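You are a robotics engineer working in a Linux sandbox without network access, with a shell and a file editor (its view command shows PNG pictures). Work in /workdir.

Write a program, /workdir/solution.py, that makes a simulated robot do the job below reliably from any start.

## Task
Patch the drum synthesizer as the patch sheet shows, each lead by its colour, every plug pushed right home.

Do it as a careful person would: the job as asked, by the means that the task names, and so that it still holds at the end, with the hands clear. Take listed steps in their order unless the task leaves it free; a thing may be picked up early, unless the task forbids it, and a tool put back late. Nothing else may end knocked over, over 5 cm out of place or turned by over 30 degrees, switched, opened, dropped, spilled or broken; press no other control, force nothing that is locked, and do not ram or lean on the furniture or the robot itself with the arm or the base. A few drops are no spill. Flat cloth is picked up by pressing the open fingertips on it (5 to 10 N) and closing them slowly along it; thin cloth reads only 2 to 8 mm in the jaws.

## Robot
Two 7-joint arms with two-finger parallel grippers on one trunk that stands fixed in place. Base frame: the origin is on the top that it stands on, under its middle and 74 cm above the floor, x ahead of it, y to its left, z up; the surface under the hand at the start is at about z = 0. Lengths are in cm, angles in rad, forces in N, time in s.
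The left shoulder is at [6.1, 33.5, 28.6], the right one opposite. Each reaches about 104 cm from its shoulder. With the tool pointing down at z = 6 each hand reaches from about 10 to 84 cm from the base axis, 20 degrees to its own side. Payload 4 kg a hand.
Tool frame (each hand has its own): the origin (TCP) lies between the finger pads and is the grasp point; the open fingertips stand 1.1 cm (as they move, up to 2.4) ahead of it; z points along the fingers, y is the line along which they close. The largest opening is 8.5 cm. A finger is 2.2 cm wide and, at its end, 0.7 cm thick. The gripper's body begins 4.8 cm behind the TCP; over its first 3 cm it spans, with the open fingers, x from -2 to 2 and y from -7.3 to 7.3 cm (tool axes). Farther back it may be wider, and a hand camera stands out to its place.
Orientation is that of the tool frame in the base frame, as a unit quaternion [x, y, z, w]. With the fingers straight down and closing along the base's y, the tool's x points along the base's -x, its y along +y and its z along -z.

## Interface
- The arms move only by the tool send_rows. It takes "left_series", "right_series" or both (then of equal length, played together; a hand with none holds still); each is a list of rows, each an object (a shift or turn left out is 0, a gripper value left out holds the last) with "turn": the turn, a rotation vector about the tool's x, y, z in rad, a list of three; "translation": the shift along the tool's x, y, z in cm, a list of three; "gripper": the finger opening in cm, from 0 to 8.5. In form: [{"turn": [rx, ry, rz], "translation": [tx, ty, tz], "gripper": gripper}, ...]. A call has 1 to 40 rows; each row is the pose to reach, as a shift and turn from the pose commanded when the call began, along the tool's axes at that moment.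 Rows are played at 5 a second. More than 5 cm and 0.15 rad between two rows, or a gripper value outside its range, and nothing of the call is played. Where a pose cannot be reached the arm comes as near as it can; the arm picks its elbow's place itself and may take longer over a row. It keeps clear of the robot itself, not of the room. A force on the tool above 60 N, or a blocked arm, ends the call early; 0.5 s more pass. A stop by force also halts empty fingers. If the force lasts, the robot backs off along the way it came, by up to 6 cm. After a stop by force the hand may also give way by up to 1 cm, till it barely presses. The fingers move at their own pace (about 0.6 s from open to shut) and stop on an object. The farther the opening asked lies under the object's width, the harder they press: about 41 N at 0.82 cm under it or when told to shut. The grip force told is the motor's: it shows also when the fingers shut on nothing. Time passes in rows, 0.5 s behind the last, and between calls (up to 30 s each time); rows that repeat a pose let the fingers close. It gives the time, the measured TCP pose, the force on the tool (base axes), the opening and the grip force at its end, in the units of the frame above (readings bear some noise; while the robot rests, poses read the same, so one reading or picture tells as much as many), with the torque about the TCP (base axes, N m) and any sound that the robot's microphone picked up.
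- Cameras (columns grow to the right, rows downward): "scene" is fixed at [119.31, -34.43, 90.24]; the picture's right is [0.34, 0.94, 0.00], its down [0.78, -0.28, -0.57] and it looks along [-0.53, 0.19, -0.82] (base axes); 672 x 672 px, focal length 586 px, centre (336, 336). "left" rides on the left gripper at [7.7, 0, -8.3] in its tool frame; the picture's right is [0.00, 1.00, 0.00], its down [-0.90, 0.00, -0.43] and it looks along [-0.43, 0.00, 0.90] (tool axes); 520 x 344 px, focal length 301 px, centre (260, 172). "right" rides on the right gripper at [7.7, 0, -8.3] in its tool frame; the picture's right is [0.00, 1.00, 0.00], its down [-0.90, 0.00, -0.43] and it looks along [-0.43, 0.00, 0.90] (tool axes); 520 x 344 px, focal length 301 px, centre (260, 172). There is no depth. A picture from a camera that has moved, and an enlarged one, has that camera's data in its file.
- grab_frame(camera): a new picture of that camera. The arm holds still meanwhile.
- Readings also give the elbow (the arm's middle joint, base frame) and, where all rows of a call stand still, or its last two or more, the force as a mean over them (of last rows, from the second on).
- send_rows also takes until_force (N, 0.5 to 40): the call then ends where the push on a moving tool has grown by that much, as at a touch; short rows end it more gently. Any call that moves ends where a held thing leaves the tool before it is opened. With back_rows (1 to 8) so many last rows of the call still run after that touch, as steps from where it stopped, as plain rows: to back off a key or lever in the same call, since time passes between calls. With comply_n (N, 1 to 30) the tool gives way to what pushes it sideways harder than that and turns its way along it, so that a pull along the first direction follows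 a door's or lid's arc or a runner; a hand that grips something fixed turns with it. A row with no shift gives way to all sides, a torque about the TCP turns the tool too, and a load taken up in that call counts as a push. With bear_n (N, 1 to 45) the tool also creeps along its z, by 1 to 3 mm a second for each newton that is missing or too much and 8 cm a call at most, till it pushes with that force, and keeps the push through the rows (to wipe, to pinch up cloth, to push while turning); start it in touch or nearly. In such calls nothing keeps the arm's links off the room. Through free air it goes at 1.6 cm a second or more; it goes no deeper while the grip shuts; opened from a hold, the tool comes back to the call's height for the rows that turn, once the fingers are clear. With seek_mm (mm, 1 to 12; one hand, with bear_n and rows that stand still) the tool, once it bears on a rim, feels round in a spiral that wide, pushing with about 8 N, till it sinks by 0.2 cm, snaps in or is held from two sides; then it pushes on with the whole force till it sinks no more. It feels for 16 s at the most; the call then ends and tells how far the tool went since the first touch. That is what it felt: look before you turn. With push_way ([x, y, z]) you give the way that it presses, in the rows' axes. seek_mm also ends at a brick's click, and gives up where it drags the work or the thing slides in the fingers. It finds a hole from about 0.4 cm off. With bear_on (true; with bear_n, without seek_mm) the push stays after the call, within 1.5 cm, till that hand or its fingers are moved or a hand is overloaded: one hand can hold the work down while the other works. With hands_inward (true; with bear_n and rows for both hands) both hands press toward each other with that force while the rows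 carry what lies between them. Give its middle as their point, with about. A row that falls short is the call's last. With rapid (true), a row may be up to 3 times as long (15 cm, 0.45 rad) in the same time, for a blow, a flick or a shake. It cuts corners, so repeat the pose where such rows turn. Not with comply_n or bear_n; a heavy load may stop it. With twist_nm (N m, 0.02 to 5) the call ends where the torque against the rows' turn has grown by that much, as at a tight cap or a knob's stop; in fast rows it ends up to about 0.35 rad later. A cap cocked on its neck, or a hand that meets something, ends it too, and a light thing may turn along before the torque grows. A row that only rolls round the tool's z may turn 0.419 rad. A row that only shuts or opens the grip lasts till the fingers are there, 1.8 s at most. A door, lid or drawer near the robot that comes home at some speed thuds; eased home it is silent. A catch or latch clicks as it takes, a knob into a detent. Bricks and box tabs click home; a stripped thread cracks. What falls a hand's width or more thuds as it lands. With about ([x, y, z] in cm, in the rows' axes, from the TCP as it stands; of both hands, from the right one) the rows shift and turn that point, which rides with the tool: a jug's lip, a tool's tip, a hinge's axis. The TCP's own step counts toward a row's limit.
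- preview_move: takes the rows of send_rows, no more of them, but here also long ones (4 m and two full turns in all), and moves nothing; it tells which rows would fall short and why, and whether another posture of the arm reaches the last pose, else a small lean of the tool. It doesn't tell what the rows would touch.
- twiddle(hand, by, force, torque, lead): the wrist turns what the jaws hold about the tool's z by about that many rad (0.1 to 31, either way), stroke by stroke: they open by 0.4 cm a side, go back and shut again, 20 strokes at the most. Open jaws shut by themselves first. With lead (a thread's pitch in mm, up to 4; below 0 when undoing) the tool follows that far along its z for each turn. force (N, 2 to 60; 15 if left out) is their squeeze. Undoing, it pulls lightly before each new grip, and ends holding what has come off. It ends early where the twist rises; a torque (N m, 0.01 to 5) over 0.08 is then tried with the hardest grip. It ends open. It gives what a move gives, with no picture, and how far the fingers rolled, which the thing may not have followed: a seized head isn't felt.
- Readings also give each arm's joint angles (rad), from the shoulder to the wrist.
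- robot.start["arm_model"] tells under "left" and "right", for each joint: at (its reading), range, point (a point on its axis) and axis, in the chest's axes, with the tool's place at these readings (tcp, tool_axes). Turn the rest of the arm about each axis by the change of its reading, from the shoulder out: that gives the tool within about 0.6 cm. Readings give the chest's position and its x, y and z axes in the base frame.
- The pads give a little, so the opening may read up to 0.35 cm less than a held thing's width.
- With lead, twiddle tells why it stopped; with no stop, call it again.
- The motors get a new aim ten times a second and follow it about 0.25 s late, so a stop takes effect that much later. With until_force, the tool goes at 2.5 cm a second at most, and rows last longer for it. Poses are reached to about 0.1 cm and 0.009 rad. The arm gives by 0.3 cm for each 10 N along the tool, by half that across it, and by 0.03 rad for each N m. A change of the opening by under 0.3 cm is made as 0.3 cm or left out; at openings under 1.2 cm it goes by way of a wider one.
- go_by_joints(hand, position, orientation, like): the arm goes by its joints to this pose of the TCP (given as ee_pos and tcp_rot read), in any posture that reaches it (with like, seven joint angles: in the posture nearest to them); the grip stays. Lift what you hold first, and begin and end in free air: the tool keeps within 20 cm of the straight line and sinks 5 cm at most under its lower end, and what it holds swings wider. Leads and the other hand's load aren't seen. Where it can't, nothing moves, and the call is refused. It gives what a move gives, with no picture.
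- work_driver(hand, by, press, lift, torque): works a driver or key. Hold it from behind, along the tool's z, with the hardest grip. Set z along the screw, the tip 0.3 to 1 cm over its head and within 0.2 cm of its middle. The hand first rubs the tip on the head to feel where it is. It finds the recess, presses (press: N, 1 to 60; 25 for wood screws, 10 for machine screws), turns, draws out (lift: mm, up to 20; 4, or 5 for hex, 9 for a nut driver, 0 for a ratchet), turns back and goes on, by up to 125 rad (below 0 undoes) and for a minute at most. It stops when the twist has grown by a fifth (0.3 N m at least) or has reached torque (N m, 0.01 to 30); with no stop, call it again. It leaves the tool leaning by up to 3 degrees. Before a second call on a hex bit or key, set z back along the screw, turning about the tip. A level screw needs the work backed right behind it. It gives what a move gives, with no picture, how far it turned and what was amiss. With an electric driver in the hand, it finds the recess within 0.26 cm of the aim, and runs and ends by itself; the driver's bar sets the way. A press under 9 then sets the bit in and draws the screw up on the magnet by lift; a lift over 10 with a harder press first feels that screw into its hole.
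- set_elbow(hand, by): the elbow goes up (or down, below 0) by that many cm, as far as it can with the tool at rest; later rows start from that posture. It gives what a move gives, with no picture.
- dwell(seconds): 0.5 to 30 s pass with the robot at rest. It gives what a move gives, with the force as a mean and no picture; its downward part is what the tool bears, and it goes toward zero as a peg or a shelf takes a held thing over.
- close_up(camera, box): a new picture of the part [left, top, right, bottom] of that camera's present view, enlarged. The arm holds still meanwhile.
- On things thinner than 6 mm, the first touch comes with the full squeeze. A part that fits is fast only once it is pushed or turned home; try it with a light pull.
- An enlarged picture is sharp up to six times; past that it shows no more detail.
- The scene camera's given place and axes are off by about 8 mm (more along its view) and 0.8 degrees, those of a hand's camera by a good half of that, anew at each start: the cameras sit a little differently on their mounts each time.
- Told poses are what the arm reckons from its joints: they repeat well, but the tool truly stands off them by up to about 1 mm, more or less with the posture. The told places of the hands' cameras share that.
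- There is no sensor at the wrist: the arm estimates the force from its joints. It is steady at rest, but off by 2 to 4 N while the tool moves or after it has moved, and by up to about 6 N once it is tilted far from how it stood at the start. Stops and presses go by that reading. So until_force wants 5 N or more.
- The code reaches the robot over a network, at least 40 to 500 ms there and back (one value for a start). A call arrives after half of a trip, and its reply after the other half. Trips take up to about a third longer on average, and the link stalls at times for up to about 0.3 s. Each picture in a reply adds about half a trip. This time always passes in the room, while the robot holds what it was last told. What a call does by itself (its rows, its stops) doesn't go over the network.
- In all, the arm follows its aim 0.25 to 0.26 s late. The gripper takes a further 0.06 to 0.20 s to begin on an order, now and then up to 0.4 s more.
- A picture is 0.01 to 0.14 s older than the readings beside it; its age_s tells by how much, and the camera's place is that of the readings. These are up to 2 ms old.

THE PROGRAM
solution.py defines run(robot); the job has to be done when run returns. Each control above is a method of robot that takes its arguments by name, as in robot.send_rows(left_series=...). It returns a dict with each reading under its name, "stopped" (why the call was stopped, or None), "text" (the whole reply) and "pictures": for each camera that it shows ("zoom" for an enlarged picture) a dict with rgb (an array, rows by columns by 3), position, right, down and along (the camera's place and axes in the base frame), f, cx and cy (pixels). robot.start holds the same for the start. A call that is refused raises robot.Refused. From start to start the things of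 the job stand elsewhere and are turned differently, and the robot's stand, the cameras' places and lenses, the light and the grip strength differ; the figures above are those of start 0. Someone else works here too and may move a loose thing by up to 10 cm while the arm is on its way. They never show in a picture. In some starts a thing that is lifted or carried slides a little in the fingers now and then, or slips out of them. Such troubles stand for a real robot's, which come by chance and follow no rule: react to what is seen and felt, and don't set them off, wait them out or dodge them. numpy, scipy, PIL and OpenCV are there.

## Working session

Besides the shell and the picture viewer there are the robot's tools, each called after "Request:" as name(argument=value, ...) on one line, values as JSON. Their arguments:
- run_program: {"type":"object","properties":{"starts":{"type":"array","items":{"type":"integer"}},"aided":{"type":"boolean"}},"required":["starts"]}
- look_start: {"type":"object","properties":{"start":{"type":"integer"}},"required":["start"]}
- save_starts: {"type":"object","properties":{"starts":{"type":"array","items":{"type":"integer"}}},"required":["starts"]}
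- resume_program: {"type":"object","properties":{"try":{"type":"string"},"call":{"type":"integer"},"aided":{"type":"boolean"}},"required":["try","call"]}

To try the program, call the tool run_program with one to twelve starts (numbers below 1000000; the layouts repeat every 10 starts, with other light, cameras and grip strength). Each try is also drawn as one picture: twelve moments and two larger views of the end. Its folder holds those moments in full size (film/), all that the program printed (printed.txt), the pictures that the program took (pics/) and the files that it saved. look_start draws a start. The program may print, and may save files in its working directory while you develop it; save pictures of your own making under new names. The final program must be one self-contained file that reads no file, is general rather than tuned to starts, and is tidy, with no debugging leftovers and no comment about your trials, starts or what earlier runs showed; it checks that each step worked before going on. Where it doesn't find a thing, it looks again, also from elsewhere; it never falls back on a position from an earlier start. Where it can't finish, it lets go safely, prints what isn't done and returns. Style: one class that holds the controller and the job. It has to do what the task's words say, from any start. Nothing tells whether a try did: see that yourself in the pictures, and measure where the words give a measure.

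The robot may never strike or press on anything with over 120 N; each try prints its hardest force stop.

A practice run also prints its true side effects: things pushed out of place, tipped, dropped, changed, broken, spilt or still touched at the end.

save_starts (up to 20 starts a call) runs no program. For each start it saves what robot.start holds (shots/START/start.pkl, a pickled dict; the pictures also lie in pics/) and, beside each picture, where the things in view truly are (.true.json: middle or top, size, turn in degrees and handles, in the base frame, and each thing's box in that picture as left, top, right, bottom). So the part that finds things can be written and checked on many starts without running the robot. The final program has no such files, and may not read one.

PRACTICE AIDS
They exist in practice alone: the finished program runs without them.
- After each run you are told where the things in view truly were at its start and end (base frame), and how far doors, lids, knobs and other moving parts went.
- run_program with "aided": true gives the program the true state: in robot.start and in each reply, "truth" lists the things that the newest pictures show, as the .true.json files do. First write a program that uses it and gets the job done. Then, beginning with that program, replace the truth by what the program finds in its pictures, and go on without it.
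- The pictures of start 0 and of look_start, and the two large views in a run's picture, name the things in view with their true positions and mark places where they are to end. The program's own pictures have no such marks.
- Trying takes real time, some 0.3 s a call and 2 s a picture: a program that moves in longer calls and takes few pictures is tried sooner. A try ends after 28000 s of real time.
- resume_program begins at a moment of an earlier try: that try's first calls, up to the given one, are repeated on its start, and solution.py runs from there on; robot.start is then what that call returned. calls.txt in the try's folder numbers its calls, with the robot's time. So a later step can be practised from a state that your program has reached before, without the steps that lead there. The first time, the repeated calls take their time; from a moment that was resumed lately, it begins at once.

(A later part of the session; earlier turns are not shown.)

```bash
cd /workdir && cat src/5_job.py
```

```text
    # ------------------------------------------------------------------ looking about

    def viewpoint(self, target, like, distance=22., across=None):
        """Plan to see a target from above with the tool turned much like this; from two sides of a line if given."""
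        yaw, tilt, roll, far = grid(bearing(like[:, 0]) + np.arange(0, 360, 20) * DEG, np.arange(-15, 76, 15) * DEG,
                                    np.array([-25, 0, 25]) * DEG, distance + np.arange(0, 25, 6))
        R = turn(heading(yaw), roll) @ tool(yaw, tilt)
        sight = R @ SIGHT
        p = target - far[:, None] * sight - R @ self.mount[self.hand][0]
        cost = 0.7 * (3 - (like * R).sum((1, 2))) + 2.5 * (1 + sight[:, 2]) + 0.06 * (far - distance)
        places = [p]
        if across is not None:
            aside = unit(np.cross(sight, across))
            aside *= np.where(dot(aside, p - self.pose()[0]) > 0, 0.2, -0.2) * far[:, None]
            places = [p - aside, p + aside]
        for place in places:
            cost[self.headroom(place, R) < -1] = np.inf
            left = np.flatnonzero(np.isfinite(cost))
            cost[left[self.hand_room(place[left], R[left], AJAR) < 3]] = np.inf
        return self.choose(cost, R, *places)

    def facing(self, yaw, tilt):
        """Tool axes turned by yaw from the way that the synthesizer faces."""
        return tool(self.yaw(self.synth) - np.pi / 2 + yaw, tilt)

    def survey(self):
        """Find the synthesizer, its mat and the sheet, and read which jacks each lead joins."""
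        for swing in (0, 0.6, -0.6):
            for self.hand in HANDS[::-1]:
                self.rest(swing)
            view = self.picture('scene')
            _, (middle, R) = self.find_synth(view, np.array([60, 0, MAT + HEIGHT]), np.arange(0, 360, 4) * DEG, (170, 170), 2)
            close = self.picture('scene', middle, 45)
            likeness, self.synth = self.find_synth(close, middle, bearing(R[:, 0]) + np.arange(-4, 4.1, 0.5) * DEG, (38, 22), 5)
            if likeness < 0.5:
                continue
            marks = self.find_sheet(view) or ()
            self.patch = {colour: [k for k, mark in enumerate(marks) if mark == colour] for colour in COLOURS if colour in marks}
            self.hand = min(HANDS, key=lambda hand: length(self.arms[hand].shoulder - self.synth[0]))
            if self.patch and all(len(jacks) == 2 for jacks in self.patch.values()) and self.calibrate(close):
                view, close = (self.mounted(taken, self.mount_error['scene']) for taken in (view, close))
                self.find_mat(view)
                self.find_sheet(view)
                self.portray(close)
                return
        raise Setback('the synthesizer or its sheet was not found')

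    def calibrate(self, close):
        """See the jacks from several sides, to learn just where they are and how the cameras sit."""
        sightings = [(close, self.find_rings(close))]
        for yaw, tilt in ((-60, 45), (60, 45), (90, 0), (0, 15), (-90, 0), (0, 50), (180, 30)):
            plan = self.viewpoint(self.synth[0], self.facing(yaw * DEG, tilt * DEG), 27.)
            if not plan:
                continue
            self.travel(plan)
            view, known = self.picture(self.hand), self.synth
            yaws = self.yaw(known) + np.arange(-3, 3.1, 0.5) * DEG
            likeness, found = self.find_synth(view, known[0], yaws, (38, 22), 5)
            self.synth = found if likeness > 0.35 else known
            sightings = [(seen, rings) for seen, rings in (*sightings, (view, self.find_rings(view))) if len(rings) >= 3]
            self.synth = known
            if sightings and self.adjust(sightings) < 0.08 and len(sightings) >= 5:
                return True
        return False

    def free_jacks(self, colour):
        return [jack for jack in self.patch[colour] if jack not in self.seated]

    def spot(self, view, colour):
        """Note where a lead's loose plugs are, or last were if they are hidden; tell whether it lies free."""
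        count, found, closer = len(self.free_jacks(colour)), [], []
        for guess in self.spot_plugs(view, colour)[:count + 2]:
            if len(found) < count and not any(in_view(close, guess.shoulder, 100) for close in closer):
                closer.append(self.picture('scene', behind(guess, 10), 42))
                found += self.apart([plug for plug in self.spot_plugs(closer[-1], colour) if plug.score > 0.72], found)
        self.loose[colour] = (found + self.apart(self.loose[colour], found))[:count]
        return len(found) > 1 and self.lies_free(closer[-1], found[:2])

    @staticmethod
    def apart(plugs, others):
        return [plug for plug in plugs if all(length(behind(plug, 1.6) - behind(other, 1.6)) > 1.4 for other in others)]

    def to_synth(self, points):
        return box_distance(self.from_synth(points), *SYNTH_PARTS[0])

    def guesses(self, colour):
        """Where loose plugs of a colour seem to be, the easiest to take first; looks ever further."""
        def trouble(plug):
            plan = self.grasp(plug)
            return (plan.cost if plan else 9) + 0.1 * self.to_synth(plug.shoulder)

        yield from sorted(self.loose[colour], key=trouble)
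        for _ in range(2):
            self.rest()
            self.track()
            view = self.picture('scene')
            self.spot(view, colour)
            yield from self.loose[colour]
            crossing = self.overhang(self.picture('scene', self.on_synth([0, -20, -HEIGHT]), 70), colour)
            if crossing is None:
                break
            self.rake_in(crossing, colour)
        for x, y in ((24, 0), (-26, 0), (0, -10), (0, 8), (-30, 22), (42, -5)):
            target = self.on_synth([x, y, -3])
            plan = self.viewpoint(target, self.facing(0, 15 * DEG), 36.)
            if plan:
                self.travel(plan)
                plugs = self.spot_plugs(self.picture(self.hand, target, 40), colour)
                yield from [plug for plug in plugs[:2] if plug.score > (0.75 if colour == 'white' else 0.6)]
        yield from self.spot_plugs(view, colour)[:3]

    def examine(self, guess):
        """Look closely at a plug from two sides; at its cable too, if its barrel seems hard to take."""
        plan = self.grasp(guess)
        target = behind(guess, 1 if plan and plan.cost < EASY else 5)
        outward = tool(bearing(target - self.arms[self.hand].shoulder), 30 * DEG)
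        plan = self.viewpoint(target, plan.R if plan else outward, across=guess.axis)
        if not plan:
            return None
        self.travel(plan)
        views = [self.picture(self.hand, target, 24)]
        self.move(plan.places[1], opening=AJAR)
        views.append(self.picture(self.hand, target, 24))
        for pair in (views, views[::-1]):
            plugs = [self.fit_plug(pair, plug) for plug in self.spot_plugs(pair[0], guess.colour)[:3]]
            plugs = [plug for plug in plugs if plug.score > (0.77 if self.setbacks[guess.colour] < 3 else 0.7)]
            if plugs:
                plug = max(plugs, key=lambda plug: plug.score - 0.1 * min(length(plug.shoulder - guess.shoulder), 5))
                plug.cable = self.follow(views, plug)
                return plug
        return None

    # ------------------------------------------------------------------ picking up

    def neighbours(self, plug):
        """The other loose plugs, as rods."""
        others = [other for colour, plugs in self.loose.items()
                  for other in (self.apart(plugs, [plug]) if colour == plug.colour else plugs)]
        return [(behind(other, -PIN), behind(other, BARREL), RADIUS) for other in others]

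    def approach(self, plug, cost, p, R, opening, floor, spare):
        """Choose among grasps; one whose fingers have to stay more than spare higher to clear the floor is no good."""
        points, radii = self.hull(p, R, opening)
        lift = np.maximum(floor - 0.02 - (points[..., 2] - radii).min(1), 0)
        p, points, left = p + lift[:, None] * UP, points + lift[:, None, None] * UP, np.flatnonzero(lift < spare)
        cost = np.where(lift < spare, cost + (lift / 0.3) ** 2, np.inf)
        cost += self.setbacks[plug.colour] * self.rng.random(len(p))
        gap = self.hand_room(p[left], R[left], opening[left])
        crowd = rod_distance(points[left, :12], self.neighbours(plug)).min(1)
        cost[left] += np.where(gap < 0.25, np.inf, 0.6 * ramp(gap, 1, 0.25) + 3 * ramp(crowd, 0.3, -0.3))
        plan = self.choose(cost, R, p + np.maximum(-self.headroom(p, R), 6)[:, None] * UP, p, p + 11 * UP)
        if plan:
            plan.opening, plan.lift = opening[plan.index], lift[plan.index]
        return plan

    def grasp(self, plug):
        """Plan to take a plug by its barrel, with the fingers tilted towards its tip."""
        tilt, skew, roll = grid(np.array([0, 12, 18, 24, 30, 37, 44, 51, 57]) * DEG, np.arange(-30, 31, 7.5) * DEG,
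                                np.array([-60, -35, -16, -8, 0, 8, 16, 35, 60]) * DEG)
        yaw, pitch = bearing(plug.axis) + skew, np.arcsin(plug.axis[2])
        R = turn(heading(yaw, pitch), roll) @ tool(yaw, tilt + pitch)
        pinch = np.array([-PAD, 0, TIP]) + np.minimum(LYING / np.maximum(np.sin(tilt), 0.1), 1.7)[:, None] * [1, 0, 0]
        pinch[tilt == 0] = PAD, 0, TIP - LYING
        depth = (pinch[:, 0] + PAD) * np.sin(tilt) + (TIP - pinch[:, 2]) * np.cos(tilt)
        half = np.where(tilt > 0, 0.6, PAD)[:, None]
        p = behind(plug, GRIP_AT + half - 0.7 * skew[:, None] ** 2) + half * heading(yaw, pitch) - apply(R, pinch)
        cost = (0.3 * ((tilt - 31 * DEG) / (15 * DEG)) ** 2 + (skew / (30 * DEG)) ** 2 + (roll / (25 * DEG)) ** 2
                + ((LYING - depth) / 0.3) ** 2)
        floor = min(self.support(behind(plug, 1.6)), behind(plug, 1.6)[2] - 0.4)
        plan = self.approach(plug, cost, p, R, AJAR + 2.6 * abs(np.tan(skew)), floor, depth - 0.2)
        if plan:
            axis = np.array([np.cos(tilt[plan.index]), 0, np.sin(tilt[plan.index])])
            plan.held = make_plug(plug.colour, pinch[plan.index] - plan.lift * plan.R[2] * [1, 0, 1] + GRIP_AT * axis, axis)
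        return plan

    def nip(self, plug):
        """Plan to take a plug by its cable, which the fingers may meet much more askew."""
        k, back, skew, tilt = grid([k for k in (3, 4, 6, 8, 11) if k < len(plug.cable) - 1], (0, 1),
                                   np.arange(-70, 71, 10) * DEG, np.array([8, 20, 30, 40, 50, 60]) * DEG)
        if not len(k):
            return None
        at, way = plug.cable[k], plug.cable[k - 1] - plug.cable[k + 1]
        R = tool(bearing(way) + skew + np.pi * back, tilt)
        floor = np.minimum(self.support(at), at[:, 2] - THIN)
        depth = np.minimum(at[:, 2] - floor, 0.9)
        pinch = np.array([-PAD, 0, TIP]) + (depth / (np.sin(tilt) + np.cos(tilt)))[:, None] * [1, 0, -1]
        askew = np.arcsin(abs(dot(unit(way), R[:, :, 1])[:, 0]))
        cost = 0.15 * k + 3 * back + (askew / (45 * DEG)) ** 3 + ((tilt - 30 * DEG) / (40 * DEG)) ** 2
        plan = self.approach(plug, cost, at - apply(R, pinch), R, AJAR + 1.4 * np.tan(askew), floor, 0.1)
        if plan:
            i = plan.index
            axis = np.array([np.cos(tilt[i]), 0, np.sin(tilt[i])]) * (1 - 2 * back[i])
            plan.held = make_plug(plug.colour, pinch[i] + (k[i] + BARREL + RELIEF) * axis, axis)
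        return plan

    def find_loose(self, colour):
        """A loose plug of the colour, and a plan to take it: by its barrel if that is easy, else by its cable."""
        found = []
        for guess in self.guesses(colour):
            if self.apart([guess], found):
                plug = self.examine(guess)
                self.loose[colour] = self.apart(self.loose[colour], [guess, plug or guess]) + [plug] * bool(plug)
                plan = plug and self.grasp(plug)
                if plug and not (plan and plan.cost < EASY + self.setbacks[colour] % 2):
                    plan = self.nip(plug) or plan
                if plan:
                    return plug, plan
                found += self.apart([plug] * bool(plug), found)
            if len(found) == len(self.free_jacks(colour)):
                raise Setback('its plug lies where it cannot be taken')
        raise Setback('no plug was found within reach')

    def pick(self, colour):
        """Take a plug by its barrel; one that lies badly is first laid down better."""
        for _ in range(3):
            plug, plan = self.find_loose(colour)
            (_, low, high), by_cable = plan.places, self.grip_place(plan.held) > BARREL
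            self.travel(plan)
            self.move(low + 6 * UP, until_force=10)
            self.grip(plan.opening)
            view = self.picture(self.hand)
            if not by_cable and self.plug_score(view, colour, plug.shoulder[None], plug.axis[None], (0.2, 0.3))[0] < 0.3:
                raise Setback('the plug has moved')
            self.move(low + 2.5 * UP, until_force=12)
            stopped = self.slide(low - (0.45 if by_cable else 0.15) * UP, step=0.4, until_force=7)
            if stopped and self.pose()[0][2] > low[2] + 0.5:
                raise Setback('something is under the fingers')
            self.held = self.close_on_cable(plan) if by_cable else self.close_on_barrel(plan)
            self.loose[colour] = self.apart(self.loose[colour], [plug])
            self.move(high, until_force=15 if by_cable else None)
            if not by_cable:
                return
            self.lay_down()
        raise Setback('its plug lies where it cannot be taken')

    def close_on_cable(self, plan):
        self.grip(0)
        if not 0.1 < self.opening() < 1.6:
            self.grip(plan.opening)
            raise Setback('the fingers did not close on the cable')
        return plan.held

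    def close_on_barrel(self, plan):
        """Shut the fingers, which turns the plug in line with them; take it anew till it is held at the right place."""
        for chances in (2, 1, 0):
            self.grip(0)
            if not 0.25 < self.opening() < 1.6:
                break
            held = self.fit_held(plan.held, 0.4 + 0.5 * (plan.opening - AJAR) + (not self.on_barrel()))
            error = (held.shoulder - plan.held.shoulder) @ plan.held.axis
            if self.on_barrel() and (-0.75 < error < 0.5 or not chances):
                return held
            self.grip(AJAR + 0.3)
            target = self.aim[self.hand][0] + error * plan.R @ plan.held.axis
            self.slide(target + 0.25 * UP, step=0.5, until_force=10)
            self.slide(target, step=0.5, until_force=7)
        self.grip(plan.opening)
        raise Setback('the fingers did not close on the barrel')

    def on_barrel(self):
        return 1.1 < self.opening() < 1.6

    def look_in_hand(self):
        """Measure the held plug, and make sure that it is held well enough to be plugged in."""
        self.held = self.fit_held(self.held)
        if not (self.on_barrel() and self.slant(self.held) > -0.1 and 0.4 < self.grip_place(self.held) < 2.5):
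            raise Setback('the plug has to be taken anew')

    # ------------------------------------------------------------------ laying down

    def landings(self):
        """Places beside the synthesizer and directions for the held plug, each with the trouble of taking it there."""
        x, y, yaw, tilt = grid((-54, -50, -46, -42, 12, 17, 22), (-10, -4, 2, 8), np.arange(0, 360, 24) * DEG,
                               np.array([30, 48]) * DEG)
        place = self.mat[0] + np.column_stack([x, y, 0 * x]) @ self.mat[1].T
        place[:, 2] = self.support(place)
        R = tool(yaw, tilt)
        p = place + UP - TIP * R[:, :, 2]
        gap = self.hand_room(p, R, AJAR)
        leads = [(tip, tip + 4 * (rear - tip), radius) for tip, rear, radius in self.neighbours(self.held)]
        cost = (0.12 * length(place - self.pose()[0]) + 2 * ramp(rod_distance(place, leads), 5, 1)
                + np.where(gap < 0.5, np.inf, 1.5 * ramp(gap, 4, 0.5)) + self.setbacks[self.held.colour] * self.rng.random(len(p)))
        if self.anchor is not None:
            cost += np.where(length(place - self.anchor) > CABLE - 8, np.inf, 1 - np.cos(yaw - bearing(place - self.anchor)))
        best = np.argsort(cost)[:240]
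        chains = np.stack([p[best] + 11 * UP, p[best] + 2 * heading(yaw[best])], 1)
        return place[best], yaw[best], cost[best] + self.postures(chains, R[best, None])[0]

    def lay_down(self):
        """Put the held plug down where it can be taken well."""
        place, yaw, cost = self.landings()
        k, droop = grid(np.arange(len(cost)), (0, 0.3, 0.6))
        slant = self.slant(self.held)
        R = tool(yaw[k] + np.pi * (slant < 0), np.clip(np.copysign(np.pi / 2 - droop, slant) - slant, -0.5, 0.95))
        p = place[k] - (self.grip_place(self.held) - GRIP_AT) * heading(yaw[k]) - TIP * R[:, :, 2]
        points, radii = self.hull(p, R, AJAR)
        p[:, 2] += np.maximum(place[k, 2], self.support(p)) + 0.3 - (points[..., 2] - radii).min(1)
        spin = 3 - (self.pose()[1] * R).sum((1, 2))
        cost = np.where(self.hand_room(p, R, AJAR) < 1, np.inf, cost[k] + droop + 0.3 * spin)
        plan = self.choose(cost, R, p + 14 * UP + 3 * heading(yaw[k]), p)
        self.travel(plan)
        self.slide(plan.places[1], until_force=7)
        k = k[plan.index]
        self.loose[self.held.colour].append(make_plug(self.held.colour, place[k] + heading(yaw[k]) * GRIP_AT + LYING * UP,
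                                                      heading(yaw[k])))
        self.let_go()

    def let_go(self):
        self.held = None
        self.grip(AJAR)
        self.rise(6, step=1.5)

    def rake_in(self, crossing, colour):
        """Draw a cable that hangs off the table's front back onto it, with the shut fingers."""
        x, y, yaw, tilt = grid((-37, -31, -26, 26, 31, 37, 43), (-4, 2, 8, 14), np.arange(0, 360, 30) * DEG,
                               np.array([-15, 0, 15, 30]) * DEG)
        R, crossing = tool(yaw, tilt), self.from_synth(crossing)
        points, radii = self.hull(np.zeros((len(R), 3)), R, 0.)
        lift = (0.25 - HEIGHT - (points[..., 2] - radii).min(1))[:, None] * UP - TIP * R[:, :, 2] * [1, 1, 0]
        start, corner, end = (self.on_synth(np.column_stack([along, across + 0 * x, 0 * x])) + lift for along, across in
                              ((crossing[0] - 8 * np.sign(x), crossing[1] + 4), (x, crossing[1] + 4), (x, y)))
        jack = min(self.patch[colour], key=lambda jack: jack not in self.seated)
        drawn = length(end - self.on_synth(JACKS[jack])) + y - crossing[1]
        gap = np.min([self.hand_room(p, R, 0.) for p in (start, (start + corner) / 2, corner, end)], 0)
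        cost = np.where(gap < 1, np.inf, 0.2 * abs(drawn - 60) + 2 * (x < 0) + ramp(gap, 6, 1))
        plan = self.choose(cost, R, start + 20 * UP, start, corner, end, end + 12 * UP)
        self.travel(plan)
        self.grip(0)
        any(self.slide(p, until_force=10) for p in plan.places[1:4])
        self.rise(12, opening=AJAR)

    # ------------------------------------------------------------------ plugging in

    def stand_up(self, jack):
        """Swing the plug in the fingers till it points nearly along them, its tail on the synthesizer's edge."""
        self.track()
        place = self.grip_place(self.held)
        pinch, tail, edge = behind(self.held, place), min(3., BARREL + RELIEF - 0.3 - place), -PAD - 0.2
        slant = np.arcsin(min((pinch[0] - edge) / tail, 0.85))
        last, slant = pinch[2] - tail * np.cos(slant), min(0.85 * slant, self.slant(self.held))
        axis = np.array([np.sin(slant), 0, np.cos(slant)])
        expected = make_plug(self.held.colour, pinch + place * axis, axis)
        x, tilt = grid(np.arange(-14, 14.1, 1.), np.arange(17, 36, 3) * DEG)
        R, corner = self.facing(0 * x, tilt), self.on_synth(np.column_stack([x, 0 * x + FRONT, 0 * x]))
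        first, end = corner - R @ [edge, 0, TIP + 0.7], corner - R @ [edge, 0, last]
        gap = self.hand_room(end + 0.8 * R[:, :, 0], R, self.opening())
        cost = 3 * tilt + 0.05 * abs(x - JACKS[jack, 0]) + 0.02 * length(corner - self.pose()[0]) + 0.3 * ramp(abs(x), 10, 14)
        cost += 0.5 * ramp(rod_distance(corner, [(a, a + UP, 0) for a in self.on_synth(JACKS[list(self.seated)])]), 6, 4.5)
        cost[(gap < 0.7) | ((end + R @ behind(expected, -PIN))[:, 2] < self.mat[0][2] + 0.45)] = np.inf
        plan = self.choose(cost, R, first + self.synth[1] @ [0, -4, 12], first, end)
        self.travel(plan)
        _, first, end = plan.places
        self.move(first + 4 * UP, until_force=12)
        self.move(first, until_force=12)
        stopped = self.slide(end, step=0.35, until_force=30)
        for _ in range(2):
            lag = end - self.pose()[0]
            if not stopped and length(lag) > 0.35:
                stopped = self.slide(self.aim[self.hand][0] + 0.7 * lag, step=0.35, until_force=15)
        self.held = expected
        self.slide(end + plan.R @ [0.8, 0, -0.5], step=0.5)
        self.move(first + self.synth[1] @ [0, -2, 13])
        self.look_in_hand()

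    def upright(self, jack, held):
        """Plan to bring a plug so held straight down into a jack, and to rise from there over the cables."""
        yaw, others = np.arange(0, 360, 15) * DEG, self.seated - {jack}
        R = tool(yaw, -self.slant(held))
        home = self.on_synth(JACKS[jack]) - R @ held.shoulder
        self.seated, seated = others, self.seated
        gap = self.hand_room(home, R, AJAR, skip=6)
        self.seated = seated
        cables = [(at + 4 * UP, at + 14 * UP, 0) for at in self.on_synth(JACKS[list(others)])]
        crowd = ramp(rod_distance(self.hull(home, R, AJAR)[0][:, -len(BALLS):], cables) - BALLS[:, 3], 4, -2).mean(1)
        winding = (1 - np.cos(yaw - bearing(self.pose()[1][:, 0]))) * (0.2 if self.anchor is None else 0.5)
        cost = np.where(gap < 0, np.inf, 0.7 * ramp(gap, 0.7, 0) + 2 * crowd + winding)
        cost += 0.5 * self.setbacks[held.colour] * self.rng.random(len(R))
        return self.choose(cost, R, home + 13 * UP, home, home + 22 * UP) or self.choose(cost, R, home + 13 * UP, home)

    def tip_height(self):
        p, R = self.pose()
        return (p + R @ behind(self.held, -PIN))[2] - self.synth[0][2]

    def bear_down(self, force, **options):
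        self.rows([self.aim[self.hand]] * 3, bear_n=force, push_way=(-self.aim[self.hand][1][2]).tolist(), **options)

    def insert(self, jack):
        """Bring the held plug into its jack; if it doesn't go home, draw it back."""
        plan = self.upright(jack, self.held)
        if not plan:
            return False
        self.travel(plan)
        self.move(plan.places[1] + (PIN + 2.5) * UP, until_force=10)
        if self.track():
            self.move(plan.places[0])
            return self.insert(jack)
        self.look_in_hand()
        R = tool(bearing(plan.R[:, 0]), -self.slant(self.held))
        home, before = self.on_synth(JACKS[jack]) - R @ self.held.shoulder, self.snapped
        self.slide(home + (PIN + 1.1) * UP, R, step=1, until_force=10)
        self.slide(home + (PIN - 1.5) * UP, step=0.25, until_force=6)
        if self.tip_height() > -0.7:
            self.bear_down(15, seek_mm=7)
        if self.tip_height() < -0.7:
            self.push_home(jack, before)
        if self.snapped <= before and self.slide(plan.places[0], step=1, until_force=16) and self.tip_height() < 0:
            self.push_home(jack, before)
            return True
        if self.snapped <= before:
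            self.look_in_hand()
        return self.snapped > before

    def push_home(self, jack, before):
        """Push the plug till it snaps; if the grip won't do for that, take it anew by its neck where it stands."""
        for force in (32, 45):
            if self.snapped <= before:
                self.bear_down(force)
        if self.snapped > before:
            return
        self.held, (p, R) = self.fit_held(self.held, 1.), self.pose()
        if self.tip_height() < -1 and length((p + R @ self.held.shoulder - self.on_synth(JACKS[jack]))[:2]) < 0.9:
            shift = NECK - self.grip_place(self.held)
            self.grip(AJAR)
            self.slide(self.aim[self.hand][0] + shift * UP, step=0.5)
            self.held.shoulder = self.held.shoulder + shift * self.held.axis
            self.grip(0)
            self.bear_down(45)
            self.rows([self.aim[self.hand]])

    def press(self, jack, colour):
        """Push on the neck of a plug that stands in a jack, in case it isn't home."""
        axis = heading(0, 65 * DEG)
        plan = self.upright(jack, make_plug(colour, [-0.3, 0, TIP] + (NECK + 0.4) * axis, axis))
        self.travel(plan)
        self.move(plan.places[1], until_force=12)
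        self.grip(0)
        if self.opening() < 0.1:
            self.seated.discard(jack)
        else:
            self.bear_down(45)
        self.let_go()

    # ------------------------------------------------------------------ the job

    def patch_plug(self, colour):
        """Bring one loose plug of the colour into one of its jacks."""
        mate = self.seated.intersection(self.patch[colour])
        self.anchor = self.on_synth(JACKS[mate.pop()]) + 5 * UP if mate else None
        self.pick(colour)
        jack = min(self.free_jacks(colour), key=lambda jack: length(self.on_synth(JACKS[jack]) - self.pose()[0]))
        self.look_in_hand()
        for _ in range(3):
            self.stand_up(jack)
            if self.slant(self.held) > 36 * DEG:
                self.stand_up(jack)
            if self.insert(jack):
                self.seated.add(jack)
                self.snapped = min(self.snapped, len(self.seated))
                return self.let_go()
        raise Setback('the plug did not go into its jack')

    def take_stock(self):
        """Look afresh at everything. If fewer plugs have snapped in than were plugged, find those that are out."""
        self.rest()
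        self.track(exactly=True)
        self.find_sheet(self.picture('scene'))
        view = self.picture('scene', self.synth[0], 36)
        looks = sorted((self.stands_in(view, colour, jack), jack, colour) for colour in self.patch for jack in self.patch[colour])
        for likeness, jack, colour in looks:
            if likeness > 0.8:
                self.seated.add(jack)
            elif likeness < 0.6 and self.snapped < len(self.seated):
                self.seated.discard(jack)
        for _, jack, colour in looks:
            if jack in self.seated and self.snapped < len(self.seated):
                self.attempt(self.press, jack, colour)

    def attempt(self, step, *arguments):
        """Do a step; after a setback, get the hand free and empty. Tell whether it worked."""
        try:
            step(*arguments)
            return True
        except (Setback, self.robot.Refused) as setback:
            print(f'{step.__name__.replace("_", " ")} {arguments}: {setback}')
        try:
            self.slide(self.aim[self.hand][0] + max(0., 19 - self.pose()[0][2]) * UP, step=1.5, until_force=15)
            if self.held:
                self.lay_down()
        except (Setback, self.robot.Refused):
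            self.held = None
            self.slide(self.aim[self.hand][0] * [1, 1, 0], until_force=6)
            self.grip(AJAR)
            self.slide(self.aim[self.hand][0] + 6 * UP)
        self.grip(AJAR)
        return False

    def next_colour(self):
        """The lead to work on: one that is half done, else the nearest that lies free; those that give trouble wait."""
        ranks = {colour: (self.setbacks[colour] // 3, len(self.free_jacks(colour))) for colour in self.patch
                 if self.free_jacks(colour) and self.setbacks[colour] < 9}
        self.track()
        view, choice = self.picture('scene'), []
        for colour in ranks:
            if ranks[colour] == min(ranks.values()):
                free = self.spot(view, colour)
                choice.append((not free, min((self.to_synth(plug.shoulder) for plug in self.loose[colour]), default=50), colour))
        return min(choice)[2] if choice else None

    def patch_all(self):
        for _ in range(60):
            if self.snapped < len(self.seated):
                self.attempt(self.take_stock)
                self.snapped = len(self.seated)
            colour = self.next_colour()
            if not colour:
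                return
            self.setbacks[colour] = 0 if self.attempt(self.patch_plug, colour) else self.setbacks[colour] + 1
            if self.setbacks[colour] % 2 == 0 < self.setbacks[colour]:
                self.attempt(self.take_stock)

    def run(self):
        try:
            for self.hand in HANDS:
                self.slide(self.aim[self.hand][0] + 10 * UP, opening=AJAR)
            self.survey()
            self.patch_all()
            self.rest()
        except (Setback, self.robot.Refused) as setback:
            print(f'Stopped: {setback}.')
        left = [colour for colour in self.patch if self.free_jacks(colour)]
        print('All leads are patched.' if self.patch and not left else f'Not patched: {", ".join(left) or "any lead"}.')


def run(robot):
    Patcher(robot).run()
```

```bash
cd /workdir && cat dbg.py dbg_opts.py build.sh brief.sh show.sh ed.py
```

```text
# development tail: logs to log.txt in the run folder, compares with truth when aided
import pickle as _pk, traceback as _tb, time as _time
np.set_printoptions(precision=2, suppress=True, linewidth=200)
_LOG=open('log.txt','w'); _DATA=[]; _N=[0]
def _log(P,*a): print('%4d %5.0f'%(_N[0],P.readings.get('time_s',0)),*a,file=_LOG,flush=True)
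def print(*a,file=None,flush=False,_p=print):
    if file is None: _p('          >>',*a,file=_LOG,flush=True)
    _p(*a,file=file,flush=flush)
def _true(P,colour,near,axis):
    T=[t for t in P.readings.get('truth') or [] if t['name']==colour+' jack plug']
    if not T: return None
    t=min(T,key=lambda t:length(np.array(t['centre'])-(near-0.8*axis)))
    a=max([heading((t['yaw']+s)*DEG,(t['tilt']-90)*DEG) for s in(-90,90)],key=lambda a:a@axis)
    return make_plug(colour,np.array(t['centre'])+0.8*a,a)
def _desc(P,p): return '%s@%.0f,%.0f s%.2f'%(P.from_synth(p.shoulder).round(1),(bearing(p.axis)-P.yaw(P.synth))/DEG%360,np.arcsin(p.axis[2])/DEG,p.score)
def _slim(v): return dict(camera=v.camera,rgb=(v.rgb*255).round().astype(np.uint8),at=v.at,axes=v.axes,f=v.f,centre=v.centre)
def _wrap(name,after=None,before=None):
    f=getattr(Patcher,name)
    def g(P,*a,**k):
        if before: before(P,*a,**k)
        r=f(P,*a,**k)
        if after: after(P,r,*a,**k)
        return r
    setattr(Patcher,name,g)
def _cmd(P,r,control,aim,**k):
    if r or P.readings.get('heard') or 'seek_mm' in k:
        _log(P,'   stop' if r else '   heard',str(P.readings['stopped'])[-150:][:110] if 'until_force' not in k else 'touch %s'%k['until_force'],P.readings.get('heard') or '','tip %.2f'%P.tip_height() if P.held else '',P.from_synth(P.pose()[0]).round(1) if P.synth else '','w%.2f'%P.opening())
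_wrap('command',_cmd)
_V=[None]
_wrap('fit_plug',before=lambda P,views,p:_V.__setitem__(0,views))
def _exam(P,p,guess,like):
    views=_V[0] or []; _V[0]=None
    t=_true(P,guess.colour,(p or guess).shoulder,(p or guess).axis)
    _DATA.append(('lying',guess,p,t,[_slim(v) for v in views],(P.synth,P.mat,P.sheet)))
    if not p: return _log(P,'examine: none; guess',_desc(P,guess),'' if not t else 'true '+_desc(P,t))
    _log(P,'examine',_desc(P,p),'off %.1f'%length(p.shoulder-guess.shoulder),'' if not t else 'ERR %.2f'%length(behind(p,.8)-behind(t,.8)))
_wrap('examine',_exam)
def _fl(P,r,*a):
    p,plan=r; f=plan.R[:,0]; _log(P,'grasp %s cost %.1f tilt %.0f skew %.0f roll %.0f open %.1f'%(P.hand,plan.cost,np.arcsin(f[2])/DEG,((bearing(f)-bearing(p.axis))/DEG+180)%360-180,np.arcsin(plan.R[2,1])/DEG,plan.opening),'q',plan.q.round(1))
_wrap('find_loose',_fl)
_PIC=[None]
_wrap('picture',lambda P,v,*a:_PIC.__setitem__(0,v))
def _held(P,h,exp,*a):
    view=_PIC[0]
    p,R=P.pose(); t=_true(P,h.colour,p+R@h.shoulder,R@h.axis); tt=None
    if t:
        b=P.slant(h)+np.arange(-40,40,0.25)*DEG; A=np.column_stack([np.sin(b),0*b,np.cos(b)]); a=A[(abs(np.arccos(-A@R[2])-np.arccos(-t.axis[2]))+0.02*abs(b-P.slant(h))).argmin()]
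        tt=make_plug(t.colour,(t.shoulder-0.8*t.axis-p)@R+0.8*a,a)
    d=lambda h:'b%.0f s%.2f B%s'%(P.slant(h)/DEG,P.grip_place(h),behind(h,P.grip_place(h))[[0,2]])
    _log(P,'  held',d(h),'y%.2f sc%.2f w%.2f'%(h.shoulder[1],h.score,P.opening()),'| exp',d(exp),'' if not t else '| true %s TIPERR %s'%(d(tt),behind(h,-PIN)-behind(tt,-PIN)))
    _DATA.append(('held',exp,h,tt,_slim(view),(p,R)))
_wrap('fit_held',_held)
_wrap('adjust',lambda P,r,s:_log(P,'adjust %.3f'%r,[len(x[1]) for x in s],P.synth[0],'%.2f'%(P.yaw(P.synth)/DEG),{c:np.r_[e[:3],e[3:]/DEG] for c,e in P.mount_error.items() if e.any()}))
_FREE={}
_wrap('spot',lambda P,r,v,c:_FREE.__setitem__(c,r))
_S=[None]
_wrap('track',lambda P,r,**k:_S[0] is not P.synth and _log(P,'TRACK moved',P.synth[0]-_S[0][0],'%.1f'%((P.yaw(P.synth)-P.yaw(_S[0]))/DEG)),lambda P,**k:_S.__setitem__(0,P.synth))
_wrap('upright',lambda P,r,j:_log(P,'insert',j,r and 'yaw %.0f cost %.1f'%((bearing(r.R[:,0])-P.yaw(P.synth))/DEG%360,r.cost)))
def _leap(P,r,*a):
    F=length(np.array(P.readings[P.hand+'_wrist_force']))
    if F>9: _log(P,'   FORCE %.0f after leap'%F,P.from_synth(P.pose()[0]).round(0) if P.synth else '')
_wrap('leap',_leap)
_wrap('route',lambda P,r,g:len(r)>1 and _log(P,'   route vias',len(r)-1))
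def _pp(P,c):
    _pk.dump(_DATA,open('data.pkl','wb'))
    if len(P.seated)>=_LIMIT or P.readings['time_s']>_TMAX: raise KeyboardInterrupt
    _log(P,'=====',c,len(P.seated),'free' if _FREE.get(c) else '',*[_desc(P,p) for p in P.loose[c]])
_wrap('patch_plug',before=_pp)
for _n in('lay_down','recover','stand_up','rest'): _wrap(_n,before=lambda P,*a,_n=_n:_log(P,_n))
_LIMIT,_TMAX,_FINAL=99,2500,True
exec(open('/workdir/dbg_opts.py').read())
class _Count:
    def __init__(s,r): s._r=r
    def __getattr__(s,n):
        f=getattr(s._r,n)
        if n in('start','Refused'): return f
        def g(**k): _N[0]+=1; return f(**k)
        return g
def run(robot):
    P=Patcher(_Count(robot))
    try: P.run()
    except KeyboardInterrupt: pass
    except Exception: _LOG.write(_tb.format_exc()); print('CRASH')
    if _FINAL:
      try:
        P.rest(); V=[P.picture('scene',P.synth[0],36)]
        for yaw,tilt in((180,30),(90,0),(-90,0)):
            pl=P.viewpoint(P.synth[0],P.facing(yaw*DEG,tilt*DEG),36.)
            if pl: P.travel(pl); V.append(P.picture(P.hand,P.synth[0],26))
        _DATA.append(('final',P.seated,P.patch,None,[_slim(v) for v in V],(P.synth,P.mat,P.sheet))); P.rest()
      except Exception: _LOG.write(_tb.format_exc())
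    _log(P,'END',len(P.seated),P.setbacks,'cpu %.0f'%_time.process_time()); _pk.dump(_DATA,open('data.pkl','wb'))
_LIMIT,_TMAX,_FINAL=99,1250,True
#!/bin/sh
cd /workdir; cat src/[0-9]*.py > solution.py
if [ "$1" = dev ]; then printf '\n\nimport sys; sys.path.insert(0,"/workdir")\nexec(open("/workdir/dbg.py").read())\n' >> solution.py; fi
#!/bin/sh
# one line per attempt
for r in "$@"; do python3 - "$r" <<'PY'
import re,sys
out=[]
for l in open('/workdir/runs/%s/log.txt'%sys.argv[1]):
    w=l.split(); t=' '.join(w[2:])
    if not w: continue
    if w[0]=='>>': out.append('!!'+' '.join(w[1:]).split(': ')[-1])
    elif t.startswith('====='): out.append('\n%s#%s %s%s'%(w[1],w[0],w[3],w[4]))
    elif t.startswith('examine: none'): out.append('NONE')
    elif t.startswith('examine'): m=re.search(r'\[(.*?)\]@(\d+),(-?\d+) s([\d.]+)',t); out.append('(%s)@%s%s'%(','.join('%.0f'%float(x) for x in m[1].split()[:2]),m[2],'' if abs(int(m[3]))<9 else '/'+m[3])+(' sc'+m[4] if float(m[4])<.8 else ''))
    elif t.startswith('grasp'): out.append('g%s'%w[5]+(' k'+w[9] if abs(int(w[9]))>25 else ''))
    elif t.startswith('held'):
        m=re.search(r'TIPERR \[(.*?)\]',t); e=sum(float(x)**2 for x in m[1].split())**.5 if m else 0
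        out.append('%s/%.1f'%(w[3],float(w[4][1:]))+('E%.1f'%e if e>0.6 else ''))
    elif t.startswith('insert'): out.append('J%s@%s'%(w[3],w[5] if len(w)>5 else 'None'))
    elif 'snap' in t: out.append('SNAP'+(' POP' if 'pop' in t else ''))
    elif t.startswith('stop') or t.startswith('heard'):
        m=re.search(r'tip (-?[\d.]+)',t); k=re.search(r'touch (\d+)',t)
        out.append(('t'+k[1] if k else 'sank' if 'sank' in t else 'STOP:'+re.sub(r'.*hand\): ','',t)[:40])+(':%.1f'%float(m[1]) if m else '')+(' POP' if 'pop' in t else '')+(' THUD' if 'thud' in t else ''))
    elif t.startswith(('TRACK','FORCE','END')): out.append(t)
    elif t.startswith(('lay_down','rest')): out.append(t.upper())
    elif not w[0].isdigit(): out.append(l.strip())
print('##',sys.argv[1],' '.join(out))
PY
done
#!/bin/sh
grep -v "adjust\|route\|stand_up\|recover" /workdir/runs/$1/log.txt | sed -e 's/ 2\.43\]/]/g; s/  */ /g; s/stopped in row [0-9]* ([a-z]* hand): //; s/; the commanded pose is now.*  *tip/ tip/; s/; the commanded pose is now the measured one//; s/it sank and bears again, or is held from two sides/SANK/; s/| exp [^|]*//; s/ q \[.*//; s/\[ /[/g; s/ \]/]/g' | cut -d' ' -f3- | cut -c1-${2:-150}
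def sub(f,a,b,count=1):
    s=open(f).read(); assert a in s,(f,a); open(f,'w').write(s.replace(a,b,count))
def between(f,a,b,new):
    s=open(f).read(); i=s.index(a); j=s.index(b,i) if b else len(s); open(f,'w').write(s[:i]+new+s[j:])
H,I,M,V,J=['/workdir/src/'+n for n in('1_head.py','2_init.py','3_move.py','4_see.py','5_job.py')]
D='/workdir/dbg.py'
```

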